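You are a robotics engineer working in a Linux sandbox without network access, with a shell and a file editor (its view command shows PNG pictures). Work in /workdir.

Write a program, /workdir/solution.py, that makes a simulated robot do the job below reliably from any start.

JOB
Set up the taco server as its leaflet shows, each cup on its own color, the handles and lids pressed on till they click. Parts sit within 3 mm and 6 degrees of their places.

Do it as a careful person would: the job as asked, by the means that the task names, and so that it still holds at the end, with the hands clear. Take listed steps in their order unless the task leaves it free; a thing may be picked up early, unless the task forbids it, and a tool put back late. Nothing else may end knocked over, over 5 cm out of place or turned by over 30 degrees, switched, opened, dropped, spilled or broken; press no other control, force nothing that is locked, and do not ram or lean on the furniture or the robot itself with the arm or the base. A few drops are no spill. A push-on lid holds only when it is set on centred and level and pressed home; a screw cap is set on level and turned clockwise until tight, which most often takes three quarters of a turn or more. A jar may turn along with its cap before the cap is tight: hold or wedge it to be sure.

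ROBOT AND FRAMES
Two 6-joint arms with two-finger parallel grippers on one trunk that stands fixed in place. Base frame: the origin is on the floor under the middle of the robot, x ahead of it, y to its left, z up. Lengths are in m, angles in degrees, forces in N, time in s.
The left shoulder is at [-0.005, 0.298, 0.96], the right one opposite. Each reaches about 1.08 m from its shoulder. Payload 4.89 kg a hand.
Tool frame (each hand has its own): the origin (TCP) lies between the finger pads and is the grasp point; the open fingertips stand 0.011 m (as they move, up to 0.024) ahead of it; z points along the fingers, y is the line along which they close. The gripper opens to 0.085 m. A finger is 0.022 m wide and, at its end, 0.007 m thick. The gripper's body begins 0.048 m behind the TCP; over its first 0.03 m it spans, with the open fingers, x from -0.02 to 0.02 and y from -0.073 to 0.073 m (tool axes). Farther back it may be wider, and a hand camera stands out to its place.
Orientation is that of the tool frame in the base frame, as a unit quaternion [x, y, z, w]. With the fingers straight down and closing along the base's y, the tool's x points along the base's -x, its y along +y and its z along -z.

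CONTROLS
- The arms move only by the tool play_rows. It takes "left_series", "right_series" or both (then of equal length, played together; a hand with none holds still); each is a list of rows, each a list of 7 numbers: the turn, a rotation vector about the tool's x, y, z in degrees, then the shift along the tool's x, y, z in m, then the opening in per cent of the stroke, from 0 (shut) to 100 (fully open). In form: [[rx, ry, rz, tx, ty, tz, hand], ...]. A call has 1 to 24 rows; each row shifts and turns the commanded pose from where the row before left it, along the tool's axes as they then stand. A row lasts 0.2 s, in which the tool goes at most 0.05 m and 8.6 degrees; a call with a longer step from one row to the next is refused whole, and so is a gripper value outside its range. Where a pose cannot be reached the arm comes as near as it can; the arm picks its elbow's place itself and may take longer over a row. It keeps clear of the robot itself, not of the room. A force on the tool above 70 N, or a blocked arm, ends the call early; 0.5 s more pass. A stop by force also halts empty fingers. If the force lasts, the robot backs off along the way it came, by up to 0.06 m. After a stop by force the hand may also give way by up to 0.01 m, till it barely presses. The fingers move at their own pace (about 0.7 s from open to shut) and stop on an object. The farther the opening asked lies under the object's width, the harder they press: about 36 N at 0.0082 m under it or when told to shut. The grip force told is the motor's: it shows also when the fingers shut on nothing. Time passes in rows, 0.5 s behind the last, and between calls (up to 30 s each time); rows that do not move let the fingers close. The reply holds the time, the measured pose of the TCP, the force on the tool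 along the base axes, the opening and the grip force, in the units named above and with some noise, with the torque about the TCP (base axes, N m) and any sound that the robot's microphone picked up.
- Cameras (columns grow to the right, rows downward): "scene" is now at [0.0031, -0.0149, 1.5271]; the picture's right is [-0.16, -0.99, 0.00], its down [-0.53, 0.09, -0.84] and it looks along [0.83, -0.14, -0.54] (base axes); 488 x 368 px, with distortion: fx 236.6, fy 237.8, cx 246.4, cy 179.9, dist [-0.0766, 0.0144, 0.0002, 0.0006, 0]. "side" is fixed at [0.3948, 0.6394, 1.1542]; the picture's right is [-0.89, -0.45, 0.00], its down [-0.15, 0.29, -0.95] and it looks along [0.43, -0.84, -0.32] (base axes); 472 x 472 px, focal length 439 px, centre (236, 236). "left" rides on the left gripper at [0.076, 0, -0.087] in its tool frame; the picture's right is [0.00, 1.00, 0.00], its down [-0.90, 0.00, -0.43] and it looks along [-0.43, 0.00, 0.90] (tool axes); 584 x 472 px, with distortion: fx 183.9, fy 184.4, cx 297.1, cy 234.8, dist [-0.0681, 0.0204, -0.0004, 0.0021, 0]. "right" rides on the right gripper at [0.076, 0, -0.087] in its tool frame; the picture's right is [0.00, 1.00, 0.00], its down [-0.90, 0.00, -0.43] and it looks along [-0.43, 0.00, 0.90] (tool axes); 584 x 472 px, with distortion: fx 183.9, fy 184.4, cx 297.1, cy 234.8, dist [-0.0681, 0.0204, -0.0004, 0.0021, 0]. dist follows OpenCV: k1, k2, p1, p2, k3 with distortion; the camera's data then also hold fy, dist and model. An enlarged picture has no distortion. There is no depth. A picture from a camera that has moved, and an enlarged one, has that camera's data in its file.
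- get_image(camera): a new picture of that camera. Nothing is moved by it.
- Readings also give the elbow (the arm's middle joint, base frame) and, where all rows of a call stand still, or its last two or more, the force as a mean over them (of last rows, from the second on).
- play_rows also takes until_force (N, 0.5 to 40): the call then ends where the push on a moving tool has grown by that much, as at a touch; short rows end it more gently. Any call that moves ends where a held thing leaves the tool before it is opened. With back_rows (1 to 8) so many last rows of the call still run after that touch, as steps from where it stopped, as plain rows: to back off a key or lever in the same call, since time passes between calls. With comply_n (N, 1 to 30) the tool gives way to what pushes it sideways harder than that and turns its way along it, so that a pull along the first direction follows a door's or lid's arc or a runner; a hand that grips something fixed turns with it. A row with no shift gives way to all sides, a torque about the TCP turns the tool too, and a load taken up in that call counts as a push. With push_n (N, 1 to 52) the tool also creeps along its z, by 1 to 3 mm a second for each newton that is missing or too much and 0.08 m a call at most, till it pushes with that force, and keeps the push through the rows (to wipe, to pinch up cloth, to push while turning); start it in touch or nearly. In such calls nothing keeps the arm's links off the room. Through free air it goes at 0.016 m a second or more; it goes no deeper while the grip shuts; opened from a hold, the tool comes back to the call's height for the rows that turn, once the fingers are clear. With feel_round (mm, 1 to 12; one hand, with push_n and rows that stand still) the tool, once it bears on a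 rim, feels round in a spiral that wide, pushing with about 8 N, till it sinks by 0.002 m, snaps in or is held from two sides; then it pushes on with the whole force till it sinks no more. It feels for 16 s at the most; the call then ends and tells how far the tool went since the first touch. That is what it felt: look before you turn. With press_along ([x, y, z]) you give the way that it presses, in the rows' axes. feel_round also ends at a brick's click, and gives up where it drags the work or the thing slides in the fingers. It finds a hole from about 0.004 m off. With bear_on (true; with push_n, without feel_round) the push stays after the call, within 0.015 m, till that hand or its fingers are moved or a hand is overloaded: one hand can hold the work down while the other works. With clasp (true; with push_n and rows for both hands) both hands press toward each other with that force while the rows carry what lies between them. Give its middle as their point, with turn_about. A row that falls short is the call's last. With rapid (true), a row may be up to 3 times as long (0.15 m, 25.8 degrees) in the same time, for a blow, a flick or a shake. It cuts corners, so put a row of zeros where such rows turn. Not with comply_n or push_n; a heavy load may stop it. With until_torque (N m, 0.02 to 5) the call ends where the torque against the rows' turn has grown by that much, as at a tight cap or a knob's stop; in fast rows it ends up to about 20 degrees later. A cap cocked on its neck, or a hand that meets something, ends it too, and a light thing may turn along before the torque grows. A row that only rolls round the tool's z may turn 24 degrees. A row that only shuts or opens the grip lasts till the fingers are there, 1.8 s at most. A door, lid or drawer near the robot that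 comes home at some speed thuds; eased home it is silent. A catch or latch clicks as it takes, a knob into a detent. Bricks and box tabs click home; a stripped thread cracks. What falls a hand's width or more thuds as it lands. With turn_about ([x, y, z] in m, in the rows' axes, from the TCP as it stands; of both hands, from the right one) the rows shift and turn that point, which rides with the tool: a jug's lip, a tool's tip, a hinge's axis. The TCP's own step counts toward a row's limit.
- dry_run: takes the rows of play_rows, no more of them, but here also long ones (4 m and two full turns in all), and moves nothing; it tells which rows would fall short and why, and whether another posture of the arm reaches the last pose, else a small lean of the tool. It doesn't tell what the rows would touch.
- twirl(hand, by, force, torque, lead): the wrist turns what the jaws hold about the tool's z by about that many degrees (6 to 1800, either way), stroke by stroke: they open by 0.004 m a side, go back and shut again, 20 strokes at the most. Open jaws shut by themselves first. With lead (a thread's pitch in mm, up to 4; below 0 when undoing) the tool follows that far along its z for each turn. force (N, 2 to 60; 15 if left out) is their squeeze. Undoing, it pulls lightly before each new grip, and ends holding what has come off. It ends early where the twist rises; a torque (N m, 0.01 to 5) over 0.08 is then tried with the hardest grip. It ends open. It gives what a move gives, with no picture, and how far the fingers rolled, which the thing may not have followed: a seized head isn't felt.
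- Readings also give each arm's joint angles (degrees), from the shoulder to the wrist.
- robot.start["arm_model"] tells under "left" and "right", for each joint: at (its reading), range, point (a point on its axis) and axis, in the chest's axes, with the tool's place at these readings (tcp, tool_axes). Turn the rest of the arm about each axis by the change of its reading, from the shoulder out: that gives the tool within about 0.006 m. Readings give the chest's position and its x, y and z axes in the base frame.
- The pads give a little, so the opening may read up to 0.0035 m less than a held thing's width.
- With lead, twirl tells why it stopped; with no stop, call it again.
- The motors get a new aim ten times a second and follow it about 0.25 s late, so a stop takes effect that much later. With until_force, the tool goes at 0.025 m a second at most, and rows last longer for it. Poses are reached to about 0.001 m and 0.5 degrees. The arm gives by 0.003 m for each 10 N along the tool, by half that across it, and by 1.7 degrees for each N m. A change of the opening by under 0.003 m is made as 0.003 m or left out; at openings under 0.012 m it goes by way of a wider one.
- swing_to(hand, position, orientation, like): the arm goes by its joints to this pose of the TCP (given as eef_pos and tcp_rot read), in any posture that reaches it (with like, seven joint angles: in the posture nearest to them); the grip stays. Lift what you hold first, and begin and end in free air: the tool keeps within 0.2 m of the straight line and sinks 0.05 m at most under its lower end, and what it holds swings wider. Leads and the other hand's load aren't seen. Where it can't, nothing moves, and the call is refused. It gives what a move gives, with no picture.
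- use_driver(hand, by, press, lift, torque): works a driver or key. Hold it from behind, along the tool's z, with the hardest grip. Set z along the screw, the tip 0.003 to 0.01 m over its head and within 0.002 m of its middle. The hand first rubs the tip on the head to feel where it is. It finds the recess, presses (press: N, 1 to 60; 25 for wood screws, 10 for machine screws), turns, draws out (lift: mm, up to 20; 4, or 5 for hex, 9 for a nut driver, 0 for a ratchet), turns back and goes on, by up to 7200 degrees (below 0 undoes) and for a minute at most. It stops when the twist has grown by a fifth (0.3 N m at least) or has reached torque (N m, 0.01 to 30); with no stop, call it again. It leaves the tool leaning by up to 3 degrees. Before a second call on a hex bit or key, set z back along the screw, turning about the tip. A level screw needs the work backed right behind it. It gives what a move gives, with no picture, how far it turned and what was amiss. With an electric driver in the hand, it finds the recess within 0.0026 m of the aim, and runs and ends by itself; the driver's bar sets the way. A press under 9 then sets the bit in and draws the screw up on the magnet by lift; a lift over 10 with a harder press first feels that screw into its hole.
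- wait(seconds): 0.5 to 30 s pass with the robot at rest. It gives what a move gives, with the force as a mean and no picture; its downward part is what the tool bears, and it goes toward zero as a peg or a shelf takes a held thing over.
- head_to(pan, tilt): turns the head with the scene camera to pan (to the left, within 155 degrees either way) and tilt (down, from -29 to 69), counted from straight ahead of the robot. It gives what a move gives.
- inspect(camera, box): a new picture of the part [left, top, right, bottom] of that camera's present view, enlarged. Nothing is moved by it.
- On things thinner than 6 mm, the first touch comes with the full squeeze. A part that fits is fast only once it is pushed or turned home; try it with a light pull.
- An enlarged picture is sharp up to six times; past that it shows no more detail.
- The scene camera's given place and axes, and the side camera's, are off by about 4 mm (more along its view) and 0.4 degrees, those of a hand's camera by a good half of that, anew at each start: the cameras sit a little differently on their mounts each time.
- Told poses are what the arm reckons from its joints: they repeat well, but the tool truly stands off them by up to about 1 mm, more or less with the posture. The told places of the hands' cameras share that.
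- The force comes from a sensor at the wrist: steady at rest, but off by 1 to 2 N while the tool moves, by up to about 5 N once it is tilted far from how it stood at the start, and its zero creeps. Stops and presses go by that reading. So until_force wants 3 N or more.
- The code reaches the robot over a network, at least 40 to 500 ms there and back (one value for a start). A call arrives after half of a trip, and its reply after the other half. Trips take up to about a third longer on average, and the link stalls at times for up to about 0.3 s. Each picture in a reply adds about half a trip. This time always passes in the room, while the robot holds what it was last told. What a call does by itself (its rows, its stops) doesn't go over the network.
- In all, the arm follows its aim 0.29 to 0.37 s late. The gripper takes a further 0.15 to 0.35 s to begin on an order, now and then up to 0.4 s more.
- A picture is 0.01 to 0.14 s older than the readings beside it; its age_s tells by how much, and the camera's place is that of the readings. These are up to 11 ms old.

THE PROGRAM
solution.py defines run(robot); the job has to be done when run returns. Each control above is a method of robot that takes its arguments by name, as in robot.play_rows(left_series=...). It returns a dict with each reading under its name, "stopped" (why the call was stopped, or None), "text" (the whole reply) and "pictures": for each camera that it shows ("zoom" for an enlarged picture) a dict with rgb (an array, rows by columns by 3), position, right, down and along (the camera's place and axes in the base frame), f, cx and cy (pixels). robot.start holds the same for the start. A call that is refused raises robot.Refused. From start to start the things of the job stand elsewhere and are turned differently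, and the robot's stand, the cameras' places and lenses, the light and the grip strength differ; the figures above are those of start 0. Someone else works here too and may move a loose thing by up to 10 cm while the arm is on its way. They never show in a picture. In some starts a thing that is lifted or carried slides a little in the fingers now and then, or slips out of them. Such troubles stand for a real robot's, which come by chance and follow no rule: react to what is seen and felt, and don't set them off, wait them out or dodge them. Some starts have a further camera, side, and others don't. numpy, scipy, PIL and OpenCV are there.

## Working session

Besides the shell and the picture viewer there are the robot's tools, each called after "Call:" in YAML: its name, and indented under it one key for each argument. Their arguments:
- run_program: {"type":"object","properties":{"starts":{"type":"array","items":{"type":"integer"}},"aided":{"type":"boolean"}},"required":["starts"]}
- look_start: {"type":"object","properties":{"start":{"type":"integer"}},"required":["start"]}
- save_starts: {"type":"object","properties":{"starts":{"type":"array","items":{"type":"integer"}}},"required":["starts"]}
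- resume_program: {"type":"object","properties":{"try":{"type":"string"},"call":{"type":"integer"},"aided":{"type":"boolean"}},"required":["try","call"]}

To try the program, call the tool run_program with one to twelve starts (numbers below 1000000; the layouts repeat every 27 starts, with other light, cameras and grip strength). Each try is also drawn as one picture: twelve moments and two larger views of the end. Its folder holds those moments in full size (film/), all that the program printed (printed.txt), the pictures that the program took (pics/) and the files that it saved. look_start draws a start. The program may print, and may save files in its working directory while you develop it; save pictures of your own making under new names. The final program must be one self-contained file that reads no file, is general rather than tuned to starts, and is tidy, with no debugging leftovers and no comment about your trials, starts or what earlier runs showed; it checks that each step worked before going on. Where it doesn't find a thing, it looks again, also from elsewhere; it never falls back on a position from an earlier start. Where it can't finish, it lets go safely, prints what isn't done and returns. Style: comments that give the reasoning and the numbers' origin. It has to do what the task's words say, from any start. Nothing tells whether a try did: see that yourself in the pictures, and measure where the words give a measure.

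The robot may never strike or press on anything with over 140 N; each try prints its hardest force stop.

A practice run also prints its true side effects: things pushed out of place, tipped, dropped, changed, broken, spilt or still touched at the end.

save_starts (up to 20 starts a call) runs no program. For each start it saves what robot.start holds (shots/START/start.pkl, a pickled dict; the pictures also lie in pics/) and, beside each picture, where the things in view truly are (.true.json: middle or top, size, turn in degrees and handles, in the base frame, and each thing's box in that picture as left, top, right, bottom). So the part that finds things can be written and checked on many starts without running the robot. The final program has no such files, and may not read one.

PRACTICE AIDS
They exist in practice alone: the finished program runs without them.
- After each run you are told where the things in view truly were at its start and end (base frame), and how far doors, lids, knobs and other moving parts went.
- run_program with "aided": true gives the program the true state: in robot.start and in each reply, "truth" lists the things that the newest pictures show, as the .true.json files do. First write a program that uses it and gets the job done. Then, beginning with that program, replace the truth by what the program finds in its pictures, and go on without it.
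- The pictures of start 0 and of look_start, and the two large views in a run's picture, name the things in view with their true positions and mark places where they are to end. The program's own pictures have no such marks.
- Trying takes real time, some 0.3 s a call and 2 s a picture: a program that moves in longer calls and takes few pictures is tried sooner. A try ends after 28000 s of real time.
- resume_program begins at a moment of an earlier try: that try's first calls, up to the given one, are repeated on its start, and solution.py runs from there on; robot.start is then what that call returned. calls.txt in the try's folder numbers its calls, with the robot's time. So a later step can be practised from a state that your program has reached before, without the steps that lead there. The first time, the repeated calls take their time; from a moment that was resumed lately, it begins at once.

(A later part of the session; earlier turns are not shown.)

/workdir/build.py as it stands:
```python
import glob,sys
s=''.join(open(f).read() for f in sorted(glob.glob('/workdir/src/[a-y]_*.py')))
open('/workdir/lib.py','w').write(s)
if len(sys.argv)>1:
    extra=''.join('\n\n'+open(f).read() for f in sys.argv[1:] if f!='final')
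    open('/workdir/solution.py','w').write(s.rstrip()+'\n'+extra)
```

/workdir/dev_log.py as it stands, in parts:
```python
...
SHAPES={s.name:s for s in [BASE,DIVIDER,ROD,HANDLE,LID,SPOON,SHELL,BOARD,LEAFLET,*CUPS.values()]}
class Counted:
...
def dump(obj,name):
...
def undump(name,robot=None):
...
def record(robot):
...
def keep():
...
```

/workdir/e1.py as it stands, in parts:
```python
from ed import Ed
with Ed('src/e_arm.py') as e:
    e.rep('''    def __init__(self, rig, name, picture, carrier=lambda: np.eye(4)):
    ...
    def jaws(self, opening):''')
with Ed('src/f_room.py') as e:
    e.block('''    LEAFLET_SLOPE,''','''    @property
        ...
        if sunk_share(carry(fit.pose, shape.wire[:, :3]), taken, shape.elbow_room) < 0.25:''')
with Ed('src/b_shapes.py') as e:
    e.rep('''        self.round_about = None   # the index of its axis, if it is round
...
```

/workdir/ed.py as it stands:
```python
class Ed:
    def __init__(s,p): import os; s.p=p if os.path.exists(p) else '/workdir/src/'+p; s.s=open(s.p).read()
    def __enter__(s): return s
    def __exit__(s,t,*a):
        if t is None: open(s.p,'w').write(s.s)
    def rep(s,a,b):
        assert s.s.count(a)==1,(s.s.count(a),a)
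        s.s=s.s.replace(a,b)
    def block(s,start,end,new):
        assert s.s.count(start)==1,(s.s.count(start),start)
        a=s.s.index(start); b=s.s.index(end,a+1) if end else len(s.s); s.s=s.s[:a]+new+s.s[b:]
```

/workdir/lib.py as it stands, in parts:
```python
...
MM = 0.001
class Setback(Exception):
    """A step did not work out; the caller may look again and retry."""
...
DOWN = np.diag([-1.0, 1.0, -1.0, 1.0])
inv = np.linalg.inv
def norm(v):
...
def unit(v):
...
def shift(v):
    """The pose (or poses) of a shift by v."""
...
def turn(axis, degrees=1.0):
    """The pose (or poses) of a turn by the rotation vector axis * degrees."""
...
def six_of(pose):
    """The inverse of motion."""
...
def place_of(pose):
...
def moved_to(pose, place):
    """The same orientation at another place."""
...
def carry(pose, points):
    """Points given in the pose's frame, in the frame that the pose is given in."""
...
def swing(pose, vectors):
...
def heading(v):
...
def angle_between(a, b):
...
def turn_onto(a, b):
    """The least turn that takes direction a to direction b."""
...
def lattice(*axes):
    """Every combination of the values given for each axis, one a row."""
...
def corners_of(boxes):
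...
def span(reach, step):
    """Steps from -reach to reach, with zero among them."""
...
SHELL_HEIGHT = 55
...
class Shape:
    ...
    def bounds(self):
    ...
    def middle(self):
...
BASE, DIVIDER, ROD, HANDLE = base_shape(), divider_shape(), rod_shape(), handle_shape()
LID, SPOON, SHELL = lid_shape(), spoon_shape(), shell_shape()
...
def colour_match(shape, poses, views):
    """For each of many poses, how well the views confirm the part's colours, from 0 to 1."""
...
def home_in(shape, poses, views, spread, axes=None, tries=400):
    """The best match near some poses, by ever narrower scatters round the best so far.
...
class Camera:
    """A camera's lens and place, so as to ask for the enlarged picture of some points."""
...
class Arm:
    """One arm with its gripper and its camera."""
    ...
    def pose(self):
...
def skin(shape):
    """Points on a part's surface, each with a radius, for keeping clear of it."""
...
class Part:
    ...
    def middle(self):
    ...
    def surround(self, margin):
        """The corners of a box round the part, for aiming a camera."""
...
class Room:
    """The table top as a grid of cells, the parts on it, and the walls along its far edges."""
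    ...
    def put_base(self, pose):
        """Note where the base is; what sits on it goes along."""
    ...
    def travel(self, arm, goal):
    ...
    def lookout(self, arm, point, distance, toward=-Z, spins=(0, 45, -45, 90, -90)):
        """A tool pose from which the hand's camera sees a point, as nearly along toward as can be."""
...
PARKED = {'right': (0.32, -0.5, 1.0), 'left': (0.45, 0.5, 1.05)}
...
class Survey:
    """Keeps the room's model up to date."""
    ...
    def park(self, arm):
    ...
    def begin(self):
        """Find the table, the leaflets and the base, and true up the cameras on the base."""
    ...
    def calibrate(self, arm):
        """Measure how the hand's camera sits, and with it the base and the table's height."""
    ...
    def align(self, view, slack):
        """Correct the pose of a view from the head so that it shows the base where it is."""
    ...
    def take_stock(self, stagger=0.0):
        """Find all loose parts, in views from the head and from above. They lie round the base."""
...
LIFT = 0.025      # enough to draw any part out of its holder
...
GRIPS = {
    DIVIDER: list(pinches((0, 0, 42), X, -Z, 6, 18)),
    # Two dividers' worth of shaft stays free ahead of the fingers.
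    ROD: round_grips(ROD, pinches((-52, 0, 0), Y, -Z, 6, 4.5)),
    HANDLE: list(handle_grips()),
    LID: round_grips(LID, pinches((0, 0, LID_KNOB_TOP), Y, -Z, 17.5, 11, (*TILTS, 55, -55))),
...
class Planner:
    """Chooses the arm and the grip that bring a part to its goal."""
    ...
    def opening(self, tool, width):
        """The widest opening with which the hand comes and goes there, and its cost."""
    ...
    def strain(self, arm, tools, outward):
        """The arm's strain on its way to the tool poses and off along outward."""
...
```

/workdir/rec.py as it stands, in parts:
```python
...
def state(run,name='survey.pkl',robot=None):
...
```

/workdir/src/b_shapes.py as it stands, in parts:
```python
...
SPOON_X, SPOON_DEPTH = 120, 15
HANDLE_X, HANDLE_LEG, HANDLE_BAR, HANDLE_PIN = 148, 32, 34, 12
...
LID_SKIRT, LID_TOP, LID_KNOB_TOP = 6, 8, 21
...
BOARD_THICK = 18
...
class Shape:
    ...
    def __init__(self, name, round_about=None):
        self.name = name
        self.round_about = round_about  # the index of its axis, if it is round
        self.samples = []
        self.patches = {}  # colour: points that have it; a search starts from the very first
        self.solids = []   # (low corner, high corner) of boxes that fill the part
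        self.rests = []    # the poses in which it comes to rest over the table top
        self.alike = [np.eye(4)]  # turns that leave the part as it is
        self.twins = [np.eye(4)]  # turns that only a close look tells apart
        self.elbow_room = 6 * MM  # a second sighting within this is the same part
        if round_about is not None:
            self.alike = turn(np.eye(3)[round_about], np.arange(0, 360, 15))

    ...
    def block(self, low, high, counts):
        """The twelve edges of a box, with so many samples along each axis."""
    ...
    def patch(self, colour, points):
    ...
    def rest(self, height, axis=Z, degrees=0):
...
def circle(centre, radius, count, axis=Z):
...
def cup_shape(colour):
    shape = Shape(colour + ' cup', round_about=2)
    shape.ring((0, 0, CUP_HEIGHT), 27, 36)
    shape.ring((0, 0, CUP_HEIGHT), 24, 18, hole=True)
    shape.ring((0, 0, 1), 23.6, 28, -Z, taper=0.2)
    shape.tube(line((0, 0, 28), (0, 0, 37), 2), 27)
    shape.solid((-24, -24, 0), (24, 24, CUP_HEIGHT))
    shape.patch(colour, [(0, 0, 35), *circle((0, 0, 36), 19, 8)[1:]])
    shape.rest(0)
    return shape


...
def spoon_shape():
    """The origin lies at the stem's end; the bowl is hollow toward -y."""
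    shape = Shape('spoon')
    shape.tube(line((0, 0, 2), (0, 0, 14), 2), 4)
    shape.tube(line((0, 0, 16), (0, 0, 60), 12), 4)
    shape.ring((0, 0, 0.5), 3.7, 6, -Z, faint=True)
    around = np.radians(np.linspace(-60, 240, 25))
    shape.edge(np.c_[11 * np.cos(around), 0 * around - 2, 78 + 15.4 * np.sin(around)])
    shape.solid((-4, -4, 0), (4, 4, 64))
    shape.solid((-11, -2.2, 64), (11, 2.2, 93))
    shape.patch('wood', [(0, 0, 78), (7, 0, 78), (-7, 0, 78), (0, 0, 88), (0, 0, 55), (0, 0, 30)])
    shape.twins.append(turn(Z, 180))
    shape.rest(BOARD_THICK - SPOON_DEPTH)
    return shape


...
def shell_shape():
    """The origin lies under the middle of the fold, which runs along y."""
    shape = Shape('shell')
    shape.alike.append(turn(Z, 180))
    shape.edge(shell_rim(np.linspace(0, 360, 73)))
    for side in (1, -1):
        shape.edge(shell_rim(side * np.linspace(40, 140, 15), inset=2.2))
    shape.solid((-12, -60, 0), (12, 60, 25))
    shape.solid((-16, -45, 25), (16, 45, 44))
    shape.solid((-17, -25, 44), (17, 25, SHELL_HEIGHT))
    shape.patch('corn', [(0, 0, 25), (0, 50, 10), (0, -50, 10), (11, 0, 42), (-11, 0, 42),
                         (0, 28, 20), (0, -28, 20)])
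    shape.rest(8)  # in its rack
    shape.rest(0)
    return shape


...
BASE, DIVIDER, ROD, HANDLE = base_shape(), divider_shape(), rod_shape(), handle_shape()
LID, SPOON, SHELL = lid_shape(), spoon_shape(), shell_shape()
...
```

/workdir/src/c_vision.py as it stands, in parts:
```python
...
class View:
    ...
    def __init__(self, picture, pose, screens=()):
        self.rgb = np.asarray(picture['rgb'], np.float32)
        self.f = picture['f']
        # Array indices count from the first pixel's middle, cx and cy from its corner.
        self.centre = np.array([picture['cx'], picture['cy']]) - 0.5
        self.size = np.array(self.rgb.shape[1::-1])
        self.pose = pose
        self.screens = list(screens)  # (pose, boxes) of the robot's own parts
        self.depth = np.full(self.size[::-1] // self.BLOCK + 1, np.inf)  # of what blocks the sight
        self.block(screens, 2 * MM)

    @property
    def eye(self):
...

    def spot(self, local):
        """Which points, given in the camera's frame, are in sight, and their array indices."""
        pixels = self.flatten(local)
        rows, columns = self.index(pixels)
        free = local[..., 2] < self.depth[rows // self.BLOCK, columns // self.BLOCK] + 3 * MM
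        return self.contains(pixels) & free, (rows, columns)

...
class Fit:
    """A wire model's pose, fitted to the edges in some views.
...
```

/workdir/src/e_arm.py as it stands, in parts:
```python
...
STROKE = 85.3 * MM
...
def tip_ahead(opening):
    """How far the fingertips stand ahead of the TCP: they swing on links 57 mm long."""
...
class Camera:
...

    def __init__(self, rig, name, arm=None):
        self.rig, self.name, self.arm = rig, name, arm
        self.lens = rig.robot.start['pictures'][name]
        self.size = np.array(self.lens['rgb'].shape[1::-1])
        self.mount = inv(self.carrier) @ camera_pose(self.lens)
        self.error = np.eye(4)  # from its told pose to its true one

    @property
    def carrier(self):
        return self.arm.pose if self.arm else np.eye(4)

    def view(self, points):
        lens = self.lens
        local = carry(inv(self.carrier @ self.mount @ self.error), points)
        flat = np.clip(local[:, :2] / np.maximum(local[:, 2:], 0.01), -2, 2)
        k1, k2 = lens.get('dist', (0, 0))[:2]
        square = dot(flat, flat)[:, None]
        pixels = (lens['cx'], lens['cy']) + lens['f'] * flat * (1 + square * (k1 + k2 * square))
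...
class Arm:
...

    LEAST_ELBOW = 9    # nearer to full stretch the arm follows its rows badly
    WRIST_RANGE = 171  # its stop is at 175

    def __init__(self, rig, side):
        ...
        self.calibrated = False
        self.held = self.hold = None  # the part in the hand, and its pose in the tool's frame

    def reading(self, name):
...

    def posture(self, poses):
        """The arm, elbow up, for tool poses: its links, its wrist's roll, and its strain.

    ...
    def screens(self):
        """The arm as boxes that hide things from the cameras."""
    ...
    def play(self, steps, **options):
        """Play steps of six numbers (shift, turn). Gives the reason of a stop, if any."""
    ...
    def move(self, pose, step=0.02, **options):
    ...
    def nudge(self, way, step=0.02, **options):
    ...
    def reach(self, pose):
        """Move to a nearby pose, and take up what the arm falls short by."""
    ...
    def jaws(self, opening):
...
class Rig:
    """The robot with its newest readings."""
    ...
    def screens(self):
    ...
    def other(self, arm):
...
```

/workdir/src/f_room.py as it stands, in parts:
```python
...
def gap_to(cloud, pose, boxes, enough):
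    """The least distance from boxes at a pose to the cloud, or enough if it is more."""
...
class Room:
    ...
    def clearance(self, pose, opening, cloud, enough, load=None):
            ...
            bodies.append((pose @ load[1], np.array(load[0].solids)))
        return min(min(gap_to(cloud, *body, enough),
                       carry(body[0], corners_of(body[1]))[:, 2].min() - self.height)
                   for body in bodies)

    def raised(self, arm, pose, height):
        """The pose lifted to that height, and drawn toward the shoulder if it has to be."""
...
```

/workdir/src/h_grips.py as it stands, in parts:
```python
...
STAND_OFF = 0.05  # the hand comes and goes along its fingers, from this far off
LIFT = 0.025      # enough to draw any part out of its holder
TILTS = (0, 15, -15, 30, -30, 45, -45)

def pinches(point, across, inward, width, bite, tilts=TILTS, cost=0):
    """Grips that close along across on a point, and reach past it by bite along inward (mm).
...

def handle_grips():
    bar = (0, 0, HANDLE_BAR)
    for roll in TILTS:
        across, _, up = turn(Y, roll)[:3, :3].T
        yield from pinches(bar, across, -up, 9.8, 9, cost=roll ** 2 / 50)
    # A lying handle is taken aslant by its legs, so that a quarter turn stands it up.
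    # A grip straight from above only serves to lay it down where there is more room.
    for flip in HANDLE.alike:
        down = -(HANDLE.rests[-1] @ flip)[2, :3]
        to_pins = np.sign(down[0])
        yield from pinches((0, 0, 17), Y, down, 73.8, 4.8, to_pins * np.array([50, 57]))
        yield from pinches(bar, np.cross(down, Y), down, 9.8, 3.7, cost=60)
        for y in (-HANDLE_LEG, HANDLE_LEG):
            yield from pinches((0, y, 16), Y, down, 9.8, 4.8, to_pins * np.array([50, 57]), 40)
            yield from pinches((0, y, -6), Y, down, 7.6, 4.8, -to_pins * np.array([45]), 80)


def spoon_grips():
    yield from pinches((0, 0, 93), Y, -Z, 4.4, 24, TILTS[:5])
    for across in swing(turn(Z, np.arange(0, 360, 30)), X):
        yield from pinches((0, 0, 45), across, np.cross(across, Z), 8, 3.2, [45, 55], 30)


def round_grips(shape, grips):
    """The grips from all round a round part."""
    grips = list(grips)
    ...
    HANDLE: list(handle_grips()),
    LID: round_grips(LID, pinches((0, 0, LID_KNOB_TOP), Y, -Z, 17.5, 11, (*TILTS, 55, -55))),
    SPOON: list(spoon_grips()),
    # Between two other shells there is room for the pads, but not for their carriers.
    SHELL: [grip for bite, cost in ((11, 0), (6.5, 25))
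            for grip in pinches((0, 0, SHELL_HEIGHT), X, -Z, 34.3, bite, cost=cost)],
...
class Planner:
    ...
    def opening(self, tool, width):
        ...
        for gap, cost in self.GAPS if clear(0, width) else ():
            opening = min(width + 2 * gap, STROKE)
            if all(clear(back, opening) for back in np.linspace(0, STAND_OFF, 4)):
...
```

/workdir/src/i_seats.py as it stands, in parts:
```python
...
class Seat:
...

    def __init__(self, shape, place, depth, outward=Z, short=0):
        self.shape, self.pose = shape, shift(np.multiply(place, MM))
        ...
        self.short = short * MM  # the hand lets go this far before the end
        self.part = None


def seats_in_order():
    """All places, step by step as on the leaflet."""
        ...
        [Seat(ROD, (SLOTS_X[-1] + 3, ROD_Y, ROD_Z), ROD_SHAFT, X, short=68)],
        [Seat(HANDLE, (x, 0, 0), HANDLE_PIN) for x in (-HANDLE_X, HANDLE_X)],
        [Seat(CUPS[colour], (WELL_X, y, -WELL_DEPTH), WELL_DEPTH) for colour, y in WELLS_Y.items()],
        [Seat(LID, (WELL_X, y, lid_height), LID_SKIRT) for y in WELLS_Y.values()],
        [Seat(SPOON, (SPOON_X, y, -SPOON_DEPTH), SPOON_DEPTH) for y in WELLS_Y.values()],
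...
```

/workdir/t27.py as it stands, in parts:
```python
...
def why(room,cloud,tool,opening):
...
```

View /workdir/pics/m.png

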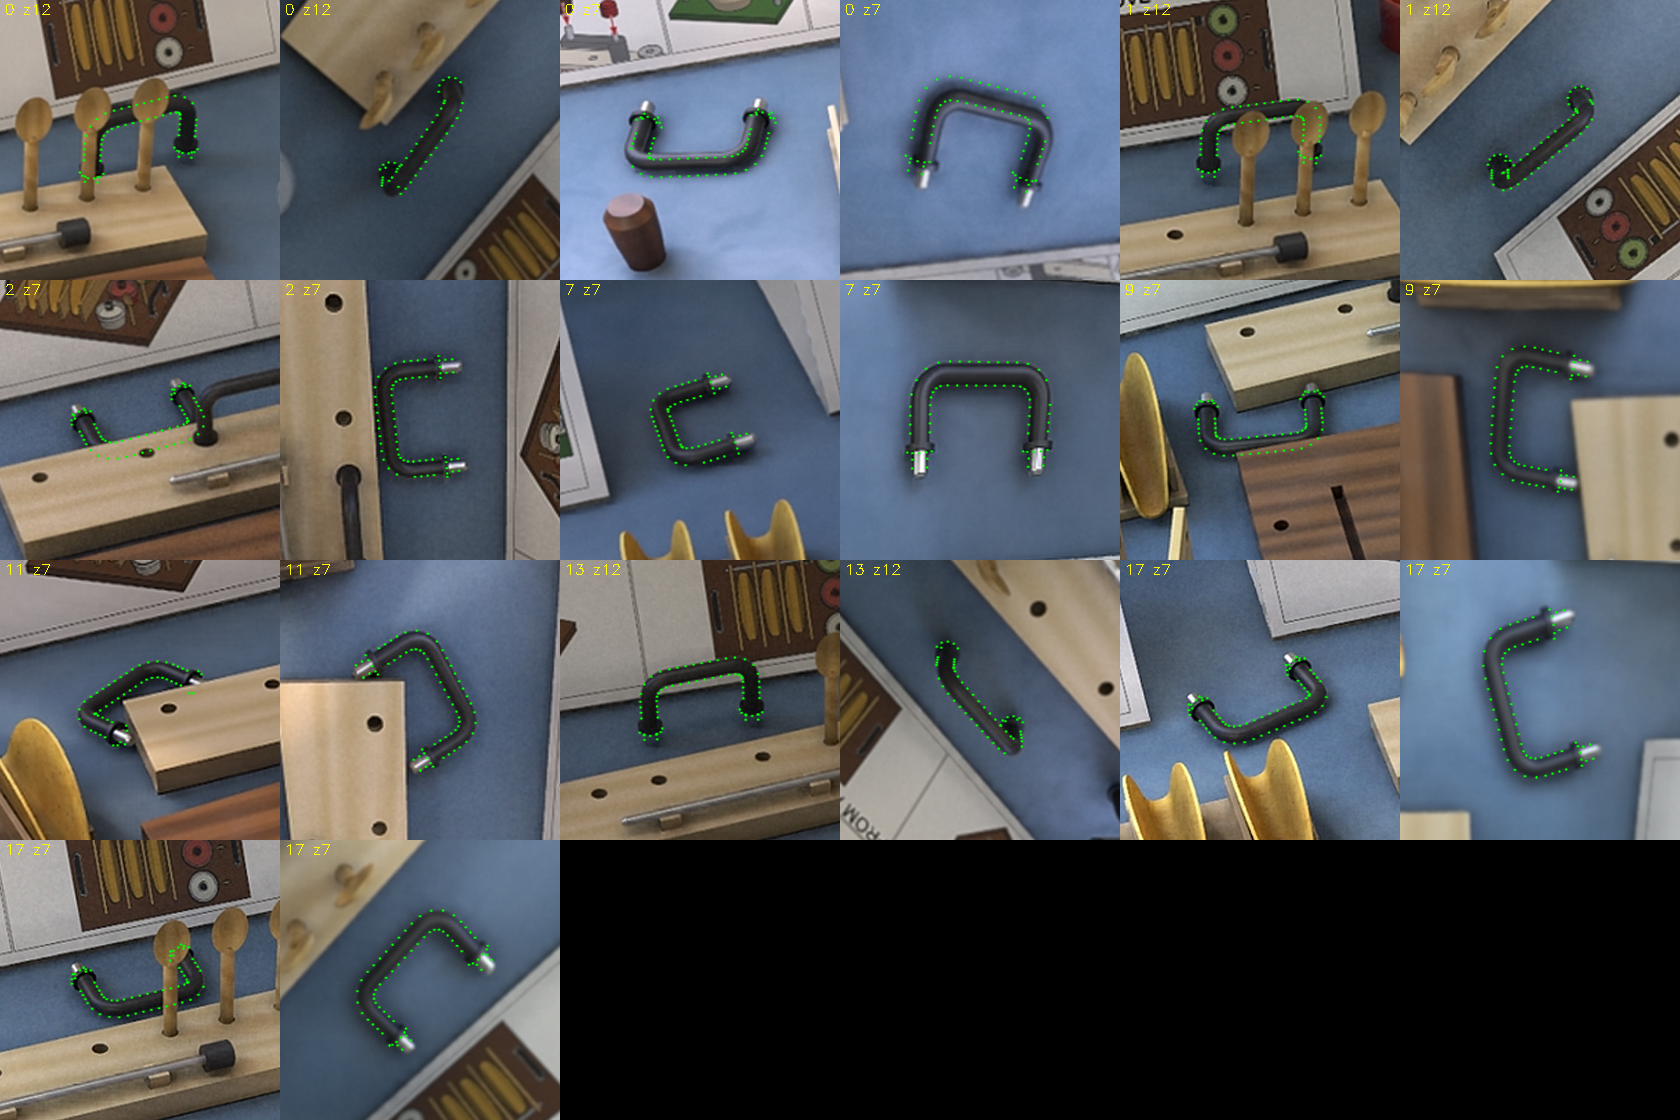

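```bash
cd /workdir && python3 - <<'E'
from ed import Ed
with Ed('f_room.py') as e:
    e.rep('''        return min(min(gap_to(cloud, *body, enough),
                       carry(body[0], corners_of(body[1]))[:, 2].min() - self.height)
''','''        floor = self.height - 1.5 * MM  # the fingertips may graze the table
        return min(min(gap_to(cloud, *body, enough),
                       carry(body[0], corners_of(body[1]))[:, 2].min() - floor)
''')
with Ed('h_grips.py') as e:
    e.rep("TILTS = (0, 15, -15, 30, -30, 45, -45)","TILTS = span(45, 7.5)")
    e.block('def handle_grips','def round_grips','''def handle_grips():
    bar, both_legs = (0, 0, HANDLE_BAR), 2 * HANDLE_LEG + 9.8
    for roll in TILTS:
        across, _, up = turn(Y, roll)[:3, :3].T
        yield from pinches(bar, across, -up, 9.8, 9, TILTS[::2], roll ** 2 / 50)
    yield from pinches((0, 0, 22), Y, -Z, both_legs, 14, cost=15)
    # A lying handle is taken aslant by its legs, so that a quarter turn stands it up.
    # A steeper grip only serves to lay it down where there is more room.
    for flip in HANDLE.alike:
        down = -(HANDLE.rests[-1] @ flip)[2, :3]
        tilts = np.r_[TILTS, np.sign(down[0]) * np.array([51, 57])]
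        yield from pinches((0, 0, 17), Y, down, both_legs, 5, tilts)
        for y in (0, -12, 12):
            yield from pinches((0, y, HANDLE_BAR), np.cross(down, Y), down, 9.8, 4, cost=20 + abs(y))
        for side in (1, -1):
            yield from pinches((0, side * HANDLE_LEG, 17), Y, down, 9.8, 5, tilts, 50)


def spoon_grips():
    yield from pinches((0, 0, 93), Y, -Z, 4.4, 24)
    for across in swing(turn(Z, np.arange(0, 360, 15)), X):
        yield from pinches((0, 0, 45), across, np.cross(across, Z), 8, 3.5, (40, 50, 60), 30)


''')
    e.rep("(*TILTS, 55, -55))),\n    SPOON","span(55, 11))),\n    SPOON")
    e.rep("(*TILTS, 55, -55)))\n","span(55, 11)))\n")
with Ed('b_shapes.py') as e:
    e.rep('''    shape.rest(BOARD_THICK - SPOON_DEPTH)
''','''    shape.rest(BOARD_THICK - SPOON_DEPTH)
    shape.rest(4, X, -90)
''')
E
python3 build.py; cat > t25.sh <<'E'
(timeout 250 python3 -u t25.py 010_start0 013_start{1,2,7} 014_start3 >o1.txt 2>&1 & timeout 250 python3 -u t25.py 013_start{9,11,13,17} 014_start6 >o2.txt 2>&1; wait); cat o1.txt o2.txt | grep -E "$1|_start|Error" | tr -d '\n' | sed 's/01[0-9]_start/\n&/g; s/(w[0-9]* t[01]\/0)//g'
E
bash t25.sh 'handle|spoon|shell'
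```

```text
010_start0 9s   handle: r38(w10 t33/33) l137(w74 t8/8) ->[ 0.63 -0.22  0.75] r95(w74 t57/37)   spoon: r8 r6 r6   shell: r10(w34 t8/8) r0 r74(w34 t8/8)
013_start1 2s   handle: r3(w10 t8/8) r13(w10 t7/7)   spoon: r3 r3 r3   shell: r32(w34 t30/30) r9(w34 t8/8) r74(w34 t7/8)
013_start2 3s   handle: r1 r148(w74 t8/8) ->[ 0.66 -0.6   0.75] r144(w10 t57/37)   spoon: r3 r3 r3   shell: r15(w34 t8/8) r1 r109(w34 t30/30)
013_start7 10s   handle: r3(w10 t8/7) NONE[ 1.06 -0.12  0.75]   spoon: r22(w4 t15/15) r32(w4 t22/23) r26(w4 t15/15)   shell: r8 r0 r72(w34 t8/7)
014_start3 2s   handle: r7(w10 t8/7) r3(w10 t8/7)   spoon: r5 r7(w4 t8/8) r4   shell: r16(w34 t15/15) r2(w34 t8/7) r72(w34 t8/8)
013_start9 7s   handle: r3(w10 t8/8) r133 ->[0.65 0.08 0.75] r81(w74 t51/43)   spoon: r45(w4 t15/15) NONE[ 0.97 -0.44  0.74] r101(w8 t40/40)   shell: r9 r34(w34 t30/30) r72(w34 t8/8)
013_start11 7s   handle: r3 r104(w74 t15/15) ->[0.65 0.04 0.75] r95(w74 t57/37)   spoon: r9(w4 t7/8) r7 r6   shell: r8 NONE[0.97 0.01 0.74] r72(w34 t8/7)
013_start13 2s   handle: r9(w10 t15/15) r8(w10 t15/15)   spoon: r6 r6 r6   shell: r10(w34 t8/7) r2(w34 t7/7) r86(w34 t22/22)
013_start17 5s   handle: r55(w74 t38/57) r154(w10 t15/15) ->[0.65 0.08 0.75] r95(w74 t57/37)   spoon: r6 r7 r6   shell: r8 r10(w34 t8/8) r73(w34 t8/8)
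014_start6 2s   handle: r3 r1   spoon: r3 r3 r3   shell: r2(w34 t8/7) r1 r105(w34 t30/30)
```

```bash
cd /workdir && cat > t29.py <<'E'
from t27 import *
s=state(sys.argv[1]); room=s.room; sh=SHAPES[sys.argv[2]]
part=max([p for p in room.parts if p.shape is sh and not p.seated],key=lambda p:p.middle[0]); P=Planner(room,part)
print(part.pose)
for arm in room.rig.arms:
  G=GRIPS[sh]; T=part.pose@np.array([g.pose for g in G]); st=P.strain(arm,T,LIFT*Z)
  for g,t,x in zip(G,T,st):
    if np.isfinite(x): print(arm.side,'w%.0f'%(g.width*1e3),'tilt %.0f'%angle_between(t[:3,2],-Z),'camup' if t[2,0]>0 else 'camdn','%.0f'%x,P.opening(t,g.width)[1],*why(room,P.cloud,t,g.width+.003))
E
python3 t29.py 013_start7 handle
```

```text
[[-0.   -1.   -0.03  1.06]
 [-0.08 -0.03  1.   -0.12]
 [-1.    0.   -0.08  0.75]
 [ 0.    0.    0.    1.  ]]
right w10 tilt 45 camdn 15 inf gap -7.2 box 5 [  75.51   -9.81 -111.62] [ 919.46 -104.16  792.11    0.  ]
right w10 tilt 45 camdn 3 inf gap -9.6 box 4 [ 94.43   2.62 -91.41] [908.   -92.   764.48   4.  ]
right w10 tilt 37 camdn 17 inf gap -7.2 box 4 [  92.79   -7.66 -101.99] [ 905.16 -102.38  792.06    0.  ]
```

```bash
cd /workdir && python3 - <<'E'
from ed import Ed
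with Ed('e_arm.py') as e:
    e.rep("WRIST_RANGE = 171","WRIST_RANGE = 173")
with Ed('f_room.py') as e:
    e.block('''        floor = self.height - 1.5''','''    def raised''','''        corners = np.vstack([carry(at, corners_of(boxes)) for at, boxes in bodies])
        local = carry(inv(self.base.pose), corners)
        over_base = local[(np.abs(local[:, :2]) < BASE.bounds[1, :2]).all(1), 2]
        over_table = corners[:, 2] - self.height + 1.5 * MM  # the fingertips may graze it
        return min(*[gap_to(cloud, *body, enough) for body in bodies], *over_base, *over_table)

''')
with Ed('h_grips.py') as e:
    e.rep('''9.8, 5, tilts, 50)
''','''9.8, 5, tilts, 50)
            yield from pinches((0, side * 27.5, 29.5), unit(np.cross(down, (0, side, -1))), down,
                               13, 4.5, (-50, -40, -30, 30, 40, 50), 80)  # across the bend
''')
    e.rep("pinches((0, 0, 45), across, np.cross(across, Z), 8, 3.5, (40, 50, 60), 30)","pinches((0, 0, 53), across, np.cross(across, Z), 8, 4, (40, 50, 58), 30)")
    e.rep('''def round_grips''','''def shell_grips():
    top = (0, 0, SHELL_HEIGHT)
    for roll in (0, 8, -8):  # less than its walls lean out by, so the pads still meet the rims
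        across, _, up = turn(Y, roll)[:3, :3].T
        yield from pinches(top, across, -up, 34.3, 11, cost=10 * abs(roll))
    # Between two other shells there is room for the pads, but not for their carriers.
    yield from pinches(top, X, -Z, 34.3, 6.5, cost=25)


def round_grips''')
    e.block("    # Between two other shells there is room for the pads, but not for their carriers.\n    SHELL","    **{cup","    SHELL: list(shell_grips()),\n")
E
python3 build.py;bash t25.sh 'handle|spoon|shell' | grep -E "start(7|9|11|17) "
```

```text
013_start7 4s   handle: r3(w10 t8/7) r219(w10 t37/37) ->[0.66 0.15 0.75] r96(w74 t57/37)   spoon: r22(w4 t15/15) r32(w4 t22/23) r26(w4 t15/15)   shell: r8 r0 r72(w34 t8/7)
013_start9 5s   handle: r3(w10 t8/8) r133 ->[0.65 0.08 0.75] r81(w74 t51/43)   spoon: r45(w4 t15/15) r117(w8 t32/32) r93(w8 t50/50)   shell: r9 r34(w34 t30/30) r72(w34 t8/8)
013_start11 6s   handle: r3 r104(w74 t15/15) ->[0.65 0.04 0.75] r95(w74 t57/37)   spoon: r9(w4 t7/8) r7 r6   shell: r8 l180(w34 t38/38) ->[0.64 0.06 0.74] r0 r72(w34 t8/7)
013_start17 4s   handle: r55(w74 t38/57) r154(w10 t15/15) ->[0.65 0.08 0.75] r95(w74 t57/37)   spoon: r6 r7 r6   shell: r8 r10(w34 t8/8) r73(w34 t8/8)
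```

```bash
cd /workdir && python3 - <<'E'
from ed import Ed
with Ed('h_grips.py') as e:
    e.rep("opening = min(width + 2 * gap, STROKE)","opening = np.clip(width + 2 * gap, 12 * MM, STROKE)  # the jaws overshoot smaller ones")
with Ed('b_shapes.py') as e:
    e.rep('''is the same part
''','''is the same part
        self.squeeze = 10 * MM    # how far under its width the jaws are sent: the full force
''')
    e.rep('''    shape.patch(colour, [(0, 0, 35), *circle((0, 0, 36), 19, 8)[1:]])
''','''    shape.patch(colour, [(0, 0, 35), *circle((0, 0, 36), 19, 8)[1:]])
    shape.squeeze = 4.5 * MM
''')
    e.rep('''    shape.rest(8)  # in its rack
''','''    shape.squeeze = 0.95 * MM  # that holds it with a few newtons; twice as much may crack it
    shape.rest(8)  # in its rack
''')
E
cat > src/j_hand.py <<'E'
# --------------------------------------------------------------------------
# Taking, placing and pressing one part
# --------------------------------------------------------------------------

class Lost(Setback):
    """A part is not where it was thought to be."""


def best_fit(shape, pose, views, spread, slack, screens, axes=None):
    """Fit a part at the expected pose and, in case it has shifted, at the best match near it."""
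    for view in views:
        view.block(screens)
    expected = Fit(shape, pose, views, slack, axes, 1.5 * MM, screens)
    found = home_in(shape, pose[None], views, spread, axes)
    if shape.round_about is not None:  # no picture tells its turn about its own axis
        axis = np.eye(3)[shape.round_about]
        found = moved_to(turn_onto(swing(pose, axis), swing(found, axis)) @ pose, place_of(found))
    shifted = Fit(shape, found, views, np.maximum(spread, slack), axes, 1.5 * MM, screens, pose)
    return shifted if shifted.score > expected.score + 0.04 else expected


class Handling:
    """One arm at work on one part."""

    HOVER = 12 * MM  # the gap under a held part while it is measured over its place
    TOUCH = 6        # newtons: clear of the force sensor's error, and too little to shove the base

    def __init__(self, survey, arm, part):
        self.survey, self.room, self.arm, self.part = survey, survey.room, arm, part

    def look(self):
        """Measure the resting part from where the hand is now."""
        part = self.part
        view = self.arm.camera.view(part.surround(0.015))
        lean = 3 if part.shape in (HANDLE, SPOON, SHELL) else 0
        fit = best_fit(part.shape, part.pose, [view], (3 * MM, 3 * MM, 0, lean, lean, 3),
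                       (1 * MM, 1 * MM, 0.4 * MM, 0.3, 0.3, 0.5), self.room.screens(but=part))
        if fit.score < 0.3 or colour_match(part.shape, fit.pose[None], [view])[0] < 0.5:
            raise Lost(f'the {part.shape.name} is not where it was')
        part.pose = fit.pose

    def look_from_the_side(self):
        """Tell which end of a divider has the hole: from above it does not show."""
        arm, part = self.arm, self.part
        across = swing(part.pose, X)
        across *= np.sign(across @ (part.middle - arm.root))
        self.room.travel(arm, self.room.lookout(arm, part.middle, 0.2, unit(0.8 * across - Z)))
        view = arm.camera.view(part.surround(0.01))
        fits = [best_fit(part.shape, part.pose @ twin, [view], (3 * MM, 3 * MM, 0, 0, 0, 2),
                         (1 * MM, 1 * MM, 0.4 * MM, 0.3, 0.3, 0.5), self.room.screens(but=part))
                for twin in part.shape.twins]
        fit = max(fits, key=lambda fit: fit.score)
        if fit.score < 0.3:
            raise Lost(f'the {part.shape.name} is not where it was')
        part.pose = fit.pose

    def take(self, grip):
        arm, part, room = self.arm, self.part, self.room
        arm.opening = min(grip.width + 16 * MM, STROKE)
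        room.travel(arm, part.pose @ grip.pose @ shift(-STAND_OFF * Z))
        self.look()
        tool, planner = part.pose @ grip.pose, Planner(room, part)
        opening, cost = planner.opening(tool, grip.width)
        if not np.isfinite(cost + planner.strain(arm, tool, LIFT * Z)):
            raise Setback(f'the {part.shape.name} needs another grip')
        arm.opening = opening
        arm.move(tool @ shift(-STAND_OFF * Z), settle=3)
        if arm.move(tool, until_force=10):
            arm.move(tool @ shift(-STAND_OFF * Z))
            raise Lost(f'the fingers met something on their way to the {part.shape.name}')
        arm.reach(tool)
        arm.jaws(max(grip.width - part.shape.squeeze, 0))
        arm.held, arm.hold, arm.held_width = part, inv(arm.pose) @ part.pose, grip.width
        if not arm.is_holding or arm.nudge(LIFT * Z, 8 * MM) or not arm.is_holding:
            raise Setback(f'the {part.shape.name} did not come along')

    def sight(self, mouth):
        """Measure the base round a point on it, and how the part sits in the hand."""
        arm, part, room = self.arm, self.part, self.room
        part.pose = arm.pose @ arm.hold
        points = np.vstack([part.surround(0.01), mouth + lattice((-0.06, 0.06), (-0.06, 0.06), [0])])
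        views = [arm.camera.view(points), room.rig.head.view(points)]
        fit = best_fit(BASE, room.base.pose, views[:1], (4 * MM, 4 * MM, 0, 0, 0, 1),
                       (1 * MM, 1 * MM, 0.5 * MM, 0.05, 0.05, 0.2), room.screens(but=room.base), shift(mouth))
        if fit.score < 0.4:
            raise Setback('the base is not where it was')
        room.put_base(fit.pose)
        if not self.survey.align(views[1], (1 * MM, 1 * MM, 1e-5, 1e-3, 1e-3, 0.05)):
            views.pop()
        for view in views:
            view.unblock()
        pads = arm.pose @ shift((tip_ahead(arm.width) - 6 * MM) * Z)
        fit = best_fit(part.shape, part.pose, views, (4 * MM, 0, 4 * MM, 2, 6, 2),
                       (0.4 * MM, 0.3 * MM, 0.4 * MM, 0.5, 0.5, 0.3), room.screens(but=part), pads)
        if fit.score < 0.25:
            raise Setback(f'the {part.shape.name} is not seen in the hand')
        part.pose, arm.hold = fit.pose, inv(arm.pose) @ fit.pose

    def insert(self, seat, goal):
        """Bring the held part to its goal in the seat, by sight first and then by touch."""
        arm, base = self.arm, self.room.base
        goal, way = inv(base.pose) @ goal, seat.depth - seat.short

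        def tool(out):
            return base.pose @ shift(out * seat.outward) @ goal @ inv(arm.hold)

        def to_go():
            return (place_of(arm.pose) - place_of(tool(0))) @ swing(base.pose, seat.outward)

        self.room.travel(arm, tool(way + self.HOVER))
        for _ in range(4):
            self.sight(carry(base.pose, place_of(seat.pose) * (1, 1, 0)))
            off = six_of(inv(arm.pose) @ tool(way + self.HOVER))
            arm.move(tool(way + self.HOVER))
            if norm(off[:3]) > 5 * MM or norm(off[3:]) > 4:
                continue
            arm.reach(tool(way + 4 * MM))
            arm.move(tool(-1 * MM), 3 * MM, until_force=self.TOUCH)
            print(self.part.shape.name, 'to go %.1f' % (to_go() * 1e3))
            if to_go() < max(2.5 * MM, seat.snap):
                return
            arm.move(tool(way + self.HOVER))
        raise Setback(f'the {self.part.shape.name} does not go into its place')

    def lay_down(self, goal):
        """Set the held part on the table."""
        arm = self.arm
        self.room.travel(arm, shift(self.HOVER * Z) @ goal @ inv(arm.hold))
        arm.move(goal @ inv(arm.hold), 3 * MM, until_force=self.TOUCH)

    def let_go(self):
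        arm, part = self.arm, self.part
        part.pose = arm.pose @ arm.hold
        opening, _ = Planner(self.room, part).opening(arm.pose, arm.held_width)
        arm.jaws(opening or max(arm.held_width + 3 * MM, 12 * MM))
        arm.held = None
        arm.move(arm.pose @ shift(-STAND_OFF * Z), 0.01)

    def press(self, point, force):
        """Press down on a point of the part with shut fingers. Tells whether it clicked."""
        arm, room = self.arm, self.room
        point = carry(self.part.pose, np.multiply(point, MM))
        arm.opening = 0.0
        tool = moved_to(turn(Z, heading(swing(self.part.pose, X))) @ DOWN, point + tip_ahead(0) * Z)
        room.travel(arm, shift(8 * MM * Z) @ tool)
        arm.move(shift(-10 * MM * Z) @ tool, 3 * MM, until_force=self.TOUCH)
        for push in (15, 30, force):
            arm.play([np.zeros(6)] * 8, push_n=push)
        arm.nudge(0.03 * Z)


E
cat > src/k_job.py <<'E'
# --------------------------------------------------------------------------
# The job
# --------------------------------------------------------------------------

class Job:
    def __init__(self, robot):
        self.rig = Rig(robot)
        self.room = Room(self.rig)
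        self.survey = Survey(self.room)
        self.steps = seats_in_order()

    def handling(self, arm, part):
        self.survey.park(self.rig.other(arm))
        if not arm.calibrated:
            self.survey.calibrate(arm)
        return Handling(self.survey, arm, part)

    def bring(self, seat):
        room = self.room
        part = [part for part in room.parts if part.shape is seat.shape and not part.seated][0]
        if part.shape is DIVIDER:
            self.handling(self.rig.arms[0], part).look_from_the_side()
        while True:
            goal = room.base.pose @ shift(seat.short * seat.outward) @ seat.pose
            outward = swing(room.base.pose, seat.outward) * (seat.depth - seat.short + Handling.HOVER)
            transfer = Planner(room, part).transfer(goal, outward)
            hand = self.handling(transfer.arm, part)
            hand.take(transfer.grip)
            if np.allclose(place_of(transfer.goal), place_of(goal)):
                break
            hand.lay_down(transfer.goal)
            hand.let_go()
        hand.insert(seat, transfer.goal)
        hand.let_go()
        part.seated, seat.part = True, part
        hand.look()
        if part.shape is HANDLE:
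            hand.press((0, 0, HANDLE_BAR + 5), 50)
        if part.shape is LID:
            hand.press((0, 0, LID_KNOB_TOP), 50)
E
python3 - <<'E'
from ed import Ed
with Ed('e_arm.py') as e:
    e.rep('''        self.held = self.hold = None  # the part in the hand, and its pose in the tool's frame
''','''        # The part in the hand, its pose in the tool's frame, and its width between the pads.
        self.held = self.hold = self.held_width = None
''')
    e.rep('''    def posture(self''','''    @property
    def is_holding(self):
        """Do the jaws stand at the held part's width? The pads give by up to 3.5 mm."""
        return abs(self.width - self.held_width) < 3.5 * MM

    def posture(self''')
with Ed('c_vision.py') as e:
    e.rep('''        self.depth = np.full(self.size[::-1] // self.BLOCK + 1, np.inf)  # of what blocks the sight
        self.block(screens, 2 * MM)
''','''        self.unblock()
''')
    e.rep('''    def spot(self''','''    def unblock(self):
        self.depth = np.full(self.size[::-1] // self.BLOCK + 1, np.inf)  # of what blocks the sight
        self.block(self.screens, 2 * MM)

    def spot(self''')
with Ed('i_seats.py') as e:
    e.rep("short=0):","short=0, snap=0):")
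    e.rep('''        self.part = None
''','''        self.snap = snap * MM    # the last stretch, which takes a press
        self.part = None
''')
    e.rep("HANDLE_PIN) for","HANDLE_PIN, snap=8) for")
    e.rep("LID_SKIRT) for","LID_SKIRT, snap=5) for")
E
cat > dev_job.py <<'E'
RESUME=None
import traceback
def run(robot):
    robot=Counted(robot,RESUME[1] if RESUME else 0); record(robot)
    try:
        if RESUME:
            s=undump(RESUME[0],robot)
            if isinstance(s,Survey):
                job=Job.__new__(Job); job.rig,job.room,job.survey,job.steps=s.rig,s.room,s,seats_in_order()
            else: job=s
            for p in job.room.parts: p.skin=skin(p.shape)
        else:
            job=Job(robot); job.survey.begin(); job.survey.take_stock()
        for step in job.steps:
            for seat in step:
                if seat.part: continue
                dump(job,'job%d.pkl'%robot.n); print('==',seat.shape.name,robot.n,file=robot.log)
                job.bring(seat)
    except Exception: print(traceback.format_exc()[-700:])
    finally: keep()
E
cat > res.sh <<'E'
# res.sh RUN FILE N
sed "s#^RESUME=None#RESUME=('/workdir/runs/$1/$2',$3)#" dev_job.py > dev_res.py; python3 build.py dev_log.py dev_res.py
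E
bash res.sh 014_start3 survey.pkl 42; tail -3 runs/014_start3/calls.txt
```

```text
40 66.6 s inspect
41 69.6 s play_rows
42 69.7 s inspect
```

Call:
resume_program:
  try: "014_start3"
  call: 42
  aided: true

```text
start 3: the program ran to its end; ended at 70 s after 0 calls; force stops 0; side effects: none; picture: runs/015_start3/film.png
truly, at the start (base frame, m): taco server base middle [0.737, -0.317, 0.75], turned -94.0 degrees; rack divider middle [0.72, -0.006, 0.77], turned -90.0 degrees; rack divider middle [0.72, -0.042, 0.77], turned -90.0 degrees; rack divider middle [0.72, -0.078, 0.77], turned -90.0 degrees; rack divider middle [0.72, -0.114, 0.77], turned -90.0 degrees; taco shell middle [0.748, 0.064, 0.767], turned 89.0 degrees; taco shell middle [0.922, -0.033, 0.775], turned -97.0 degrees; taco shell middle [0.916, -0.086, 0.775], turned -97.0 degrees; tie rod middle [0.916, -0.332, 0.766], turned 174.0 degrees; guacamole cup middle [0.67, -0.714, 0.759], turned 102.0 degrees; dip spoon middle [0.95, -0.396, 0.79], turned -96.0 degrees; salsa cup middle [0.954, -0.533, 0.759], turned -174.0 degrees; dip spoon middle [0.946, -0.43, 0.79], turned -96.0 degrees; sour cream cup middle [0.792, -0.646, 0.759], turned -7.0 degrees; dip spoon middle [0.942, -0.465, 0.79], turned -96.0 degrees; carrying handle middle [0.968, -0.222, 0.771], turned -6.0 degrees
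truly, at the end (base frame, m): taco server base middle [0.737, -0.317, 0.75], turned -94.0 degrees; rack divider middle [0.72, -0.006, 0.77], turned -90.0 degrees; rack divider middle [0.72, -0.042, 0.77], turned -90.0 degrees; rack divider middle [0.72, -0.078, 0.77], turned -90.0 degrees; rack divider middle [0.72, -0.114, 0.77], turned -90.0 degrees; taco shell middle [0.748, 0.064, 0.767], turned 89.0 degrees; taco shell middle [0.922, -0.033, 0.775], turned -97.0 degrees; taco shell middle [0.916, -0.086, 0.775], turned -97.0 degrees; tie rod middle [0.916, -0.332, 0.766], turned 174.0 degrees; guacamole cup middle [0.67, -0.714, 0.759], turned 102.0 degrees; dip spoon middle [0.95, -0.396, 0.79], turned -96.0 degrees; salsa cup middle [0.954, -0.533, 0.759], turned -174.0 degrees; dip spoon middle [0.946, -0.43, 0.79], turned -96.0 degrees; sour cream cup middle [0.792, -0.646, 0.759], turned -7.0 degrees; dip spoon middle [0.942, -0.465, 0.79], turned -96.0 degrees; carrying handle middle [0.968, -0.222, 0.771], turned -6.0 degrees
in look_from_the_side
    self.room.travel(arm, self.room.lookout(arm, part.middle, 0.2, unit(0.8 * across - Z)))
    ~~~~~~~~~~~~~~~~^^^^^^^^^^^^^^^^^^^^^^^^^^^^^^^^^^^^^^^^^^^^^^^^^^^^^^^^^^^^^^^^^^^^^^^
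  File "solution.py", line 1277, in travel
    stopped = arm.follow(self.route(arm, goal))
  File "solution.py", line 1034, in follow
    return self.play(steps + [np.zeros(6)] * settle, **options)
           ~~~~~~~~~^^^^^^^^^^^^^^^^^^^^^^^^^^^^^^^^^^^^^^^^^^^
  File "solution.py", line 1026, in play
    stopped = self.rig.note(self.rig.robot.play_rows(**series, **options))
                            ^^^^^^^^^^^^^^^^^^^^^^^^
AttributeError: 'NoneType' object has no attribute 'play_rows'
```

```bash
cd /workdir && python3 - <<'E'
from ed import Ed
with Ed('dev_job.py') as e:
    e.rep("            for p in job.room.parts","            job.rig.robot=robot\n            for p in job.room.parts")
E
cat > dry.py <<'E'
# logic and route test with a kinematic mock: perception always agrees
import rec as R, sys, time, traceback, types
from rec import *
import mock
class M(mock.Mock):
    calls=pics=0
    def play_rows(s,**k):
        s.calls+=1; r=super().play_rows(**k)
        if 'push_n' in k: r['heard']='click'
        return r
def view(s,p):
    s.rig.robot.pics+=1
    return types.SimpleNamespace(block=lambda *a:0,unblock=lambda:0)
Camera.view=view; Survey.align=lambda *a:True; Arm.is_holding=property(lambda s:s.held is not None)
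R.best_fit=lambda shape,pose,*a,**k: types.SimpleNamespace(pose=pose,score=1,shape=shape); R.colour_match=lambda *a:[1]
R.home_in=lambda s,p,*a,**k:p[0]; R.mount_error=lambda v,p:(np.eye(4),p)
for r in sys.argv[1:]:
    s=state(r); m=M(int(r.split('start')[1])%27%20); s.rig.robot=m; s.rig.readings.update(m.r); s.rig.arms[0].calibrated=True
    for a in s.rig.arms: a.move(shift(PARKED[a.side])@DOWN)
    job=Job.__new__(Job); job.rig,job.room,job.survey,job.steps=s.rig,s.room,s,seats_in_order(); t=time.time()
    R.print=lambda *a,**k:0
    try:
        for step in job.steps:
            for seat in step: job.bring(seat)
    except Exception: print(seat.shape.name,traceback.format_exc()[-900:])
    print(r,m.calls,m.pics,m.rows,'%.0fs'%(time.time()-t),flush=True)
E
cat > dry.sh <<'E'
(timeout 500 python3 -u dry.py 010_start0 013_start{1,2,7} 014_start3 >o1.txt 2>&1 & timeout 500 python3 -u dry.py 013_start{9,11,13,17} 014_start6 >o2.txt 2>&1; wait); cat o1.txt o2.txt
E
python3 build.py; bash dry.sh | head -80
```

```text
handle Traceback (most recent call last):
  File "/workdir/dry.py", line 24, in <module>
    for seat in step: job.bring(seat)
                      ~~~~~~~~~^^^^^^
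  File "<string>", line 1809, in bring
  File "<string>", line 1797, in handling
  File "<string>", line 1373, in calibrate
  File "<string>", line 1277, in travel
  File "<string>", line 1274, in route
rec.Setback: the left arm finds no clear way

010_start0 85 30 590 6s
013_start1 248 80 1518 5s
013_start2 259 81 1608 6s
handle Traceback (most recent call last):
  File "/workdir/dry.py", line 24, in <module>
    for seat in step: job.bring(seat)
                      ~~~~~~~~~^^^^^^
  File "<string>", line 1813, in bring
  File "<string>", line 1759, in lay_down
  File "<string>", line 1277, in travel
  File "<string>", line 1274, in route
rec.Setback: the right arm finds no clear way

013_start7 86 29 557 3s
014_start3 249 80 1515 5s
013_start9 258 81 1638 7s
shell Traceback (most recent call last):
  File "/workdir/dry.py", line 24, in <module>
    for seat in step: job.bring(seat)
                      ~~~~~~~~~^^^^^^
  File "<string>", line 1809, in bring
  File "<string>", line 1797, in handling
  File "<string>", line 1373, in calibrate
  File "<string>", line 1277, in travel
  File "<string>", line 1274, in route
rec.Setback: the left arm finds no clear way

013_start11 239 75 1459 8s
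013_start13 262 80 1842 5s
013_start17 262 81 1706 6s
014_start6 249 80 1540 4s
```

```bash
cd /workdir && bash res.sh 014_start3 survey.pkl 42
```

```text
(no output)
```

Call:
resume_program:
  try: "014_start3"
  call: 42
  aided: true

```text
start 3: the program ran to its end; ended at 226 s after 110 calls; force stops 0; side effects: taco divider0 is still touched; picture: runs/016_start3/film.png
truly, at the start (base frame, m): taco server base middle [0.737, -0.317, 0.75], turned -94.0 degrees; rack divider middle [0.72, -0.006, 0.77], turned -90.0 degrees; rack divider middle [0.72, -0.042, 0.77], turned -90.0 degrees; rack divider middle [0.72, -0.078, 0.77], turned -90.0 degrees; rack divider middle [0.72, -0.114, 0.77], turned -90.0 degrees; taco shell middle [0.748, 0.064, 0.767], turned 89.0 degrees; taco shell middle [0.922, -0.033, 0.775], turned -97.0 degrees; taco shell middle [0.916, -0.086, 0.775], turned -97.0 degrees; tie rod middle [0.916, -0.332, 0.766], turned 174.0 degrees; guacamole cup middle [0.67, -0.714, 0.759], turned 102.0 degrees; dip spoon middle [0.95, -0.396, 0.79], turned -96.0 degrees; salsa cup middle [0.954, -0.533, 0.759], turned -174.0 degrees; dip spoon middle [0.946, -0.43, 0.79], turned -96.0 degrees; sour cream cup middle [0.792, -0.646, 0.759], turned -7.0 degrees; dip spoon middle [0.942, -0.465, 0.79], turned -96.0 degrees; carrying handle middle [0.968, -0.222, 0.771], turned -6.0 degrees
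truly, at the end (base frame, m): taco server base middle [0.737, -0.317, 0.75], turned -94.0 degrees; rack divider middle [0.744, -0.206, 0.788], turned -94.0 degrees; rack divider middle [0.739, -0.294, 0.776], turned -94.0 degrees; rack divider middle [0.736, -0.337, 0.776], turned -94.0 degrees; rack divider middle [0.742, -0.25, 0.776], turned -94.0 degrees; taco shell middle [0.748, 0.064, 0.767], turned 89.0 degrees; taco shell middle [0.922, -0.033, 0.775], turned -97.0 degrees; taco shell middle [0.916, -0.086, 0.775], turned -97.0 degrees; tie rod middle [0.916, -0.332, 0.766], turned 174.0 degrees; guacamole cup middle [0.67, -0.714, 0.759], turned 102.0 degrees; dip spoon middle [0.95, -0.396, 0.79], turned -96.0 degrees; salsa cup middle [0.954, -0.533, 0.759], turned -174.0 degrees; dip spoon middle [0.946, -0.43, 0.79], turned -96.0 degrees; sour cream cup middle [0.792, -0.646, 0.759], turned -7.0 degrees; dip spoon middle [0.942, -0.465, 0.79], turned -96.0 degrees; carrying handle middle [0.968, -0.222, 0.771], turned -6.0 degrees
divider to go -0.2
divider to go 0.2
divider to go -0.4
divider to go 5.3
divider to go 6.5
divider to go 5.3
divider to go 10.1
Traceback (most recent call last):
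  File "solution.py", line 1887, in run
    job.bring(seat)
    ~~~~~~~~~^^^^^^
  File "solution.py", line 1815, in bring
    hand.insert(seat, transfer.goal)
    ~~~~~~~~~~~^^^^^^^^^^^^^^^^^^^^^
  File "solution.py", line 1754, in insert
    raise Setback(f'the {self.part.shape.name} does not go into its place')
<run_path>.Setback: the divider does not go into its place
```

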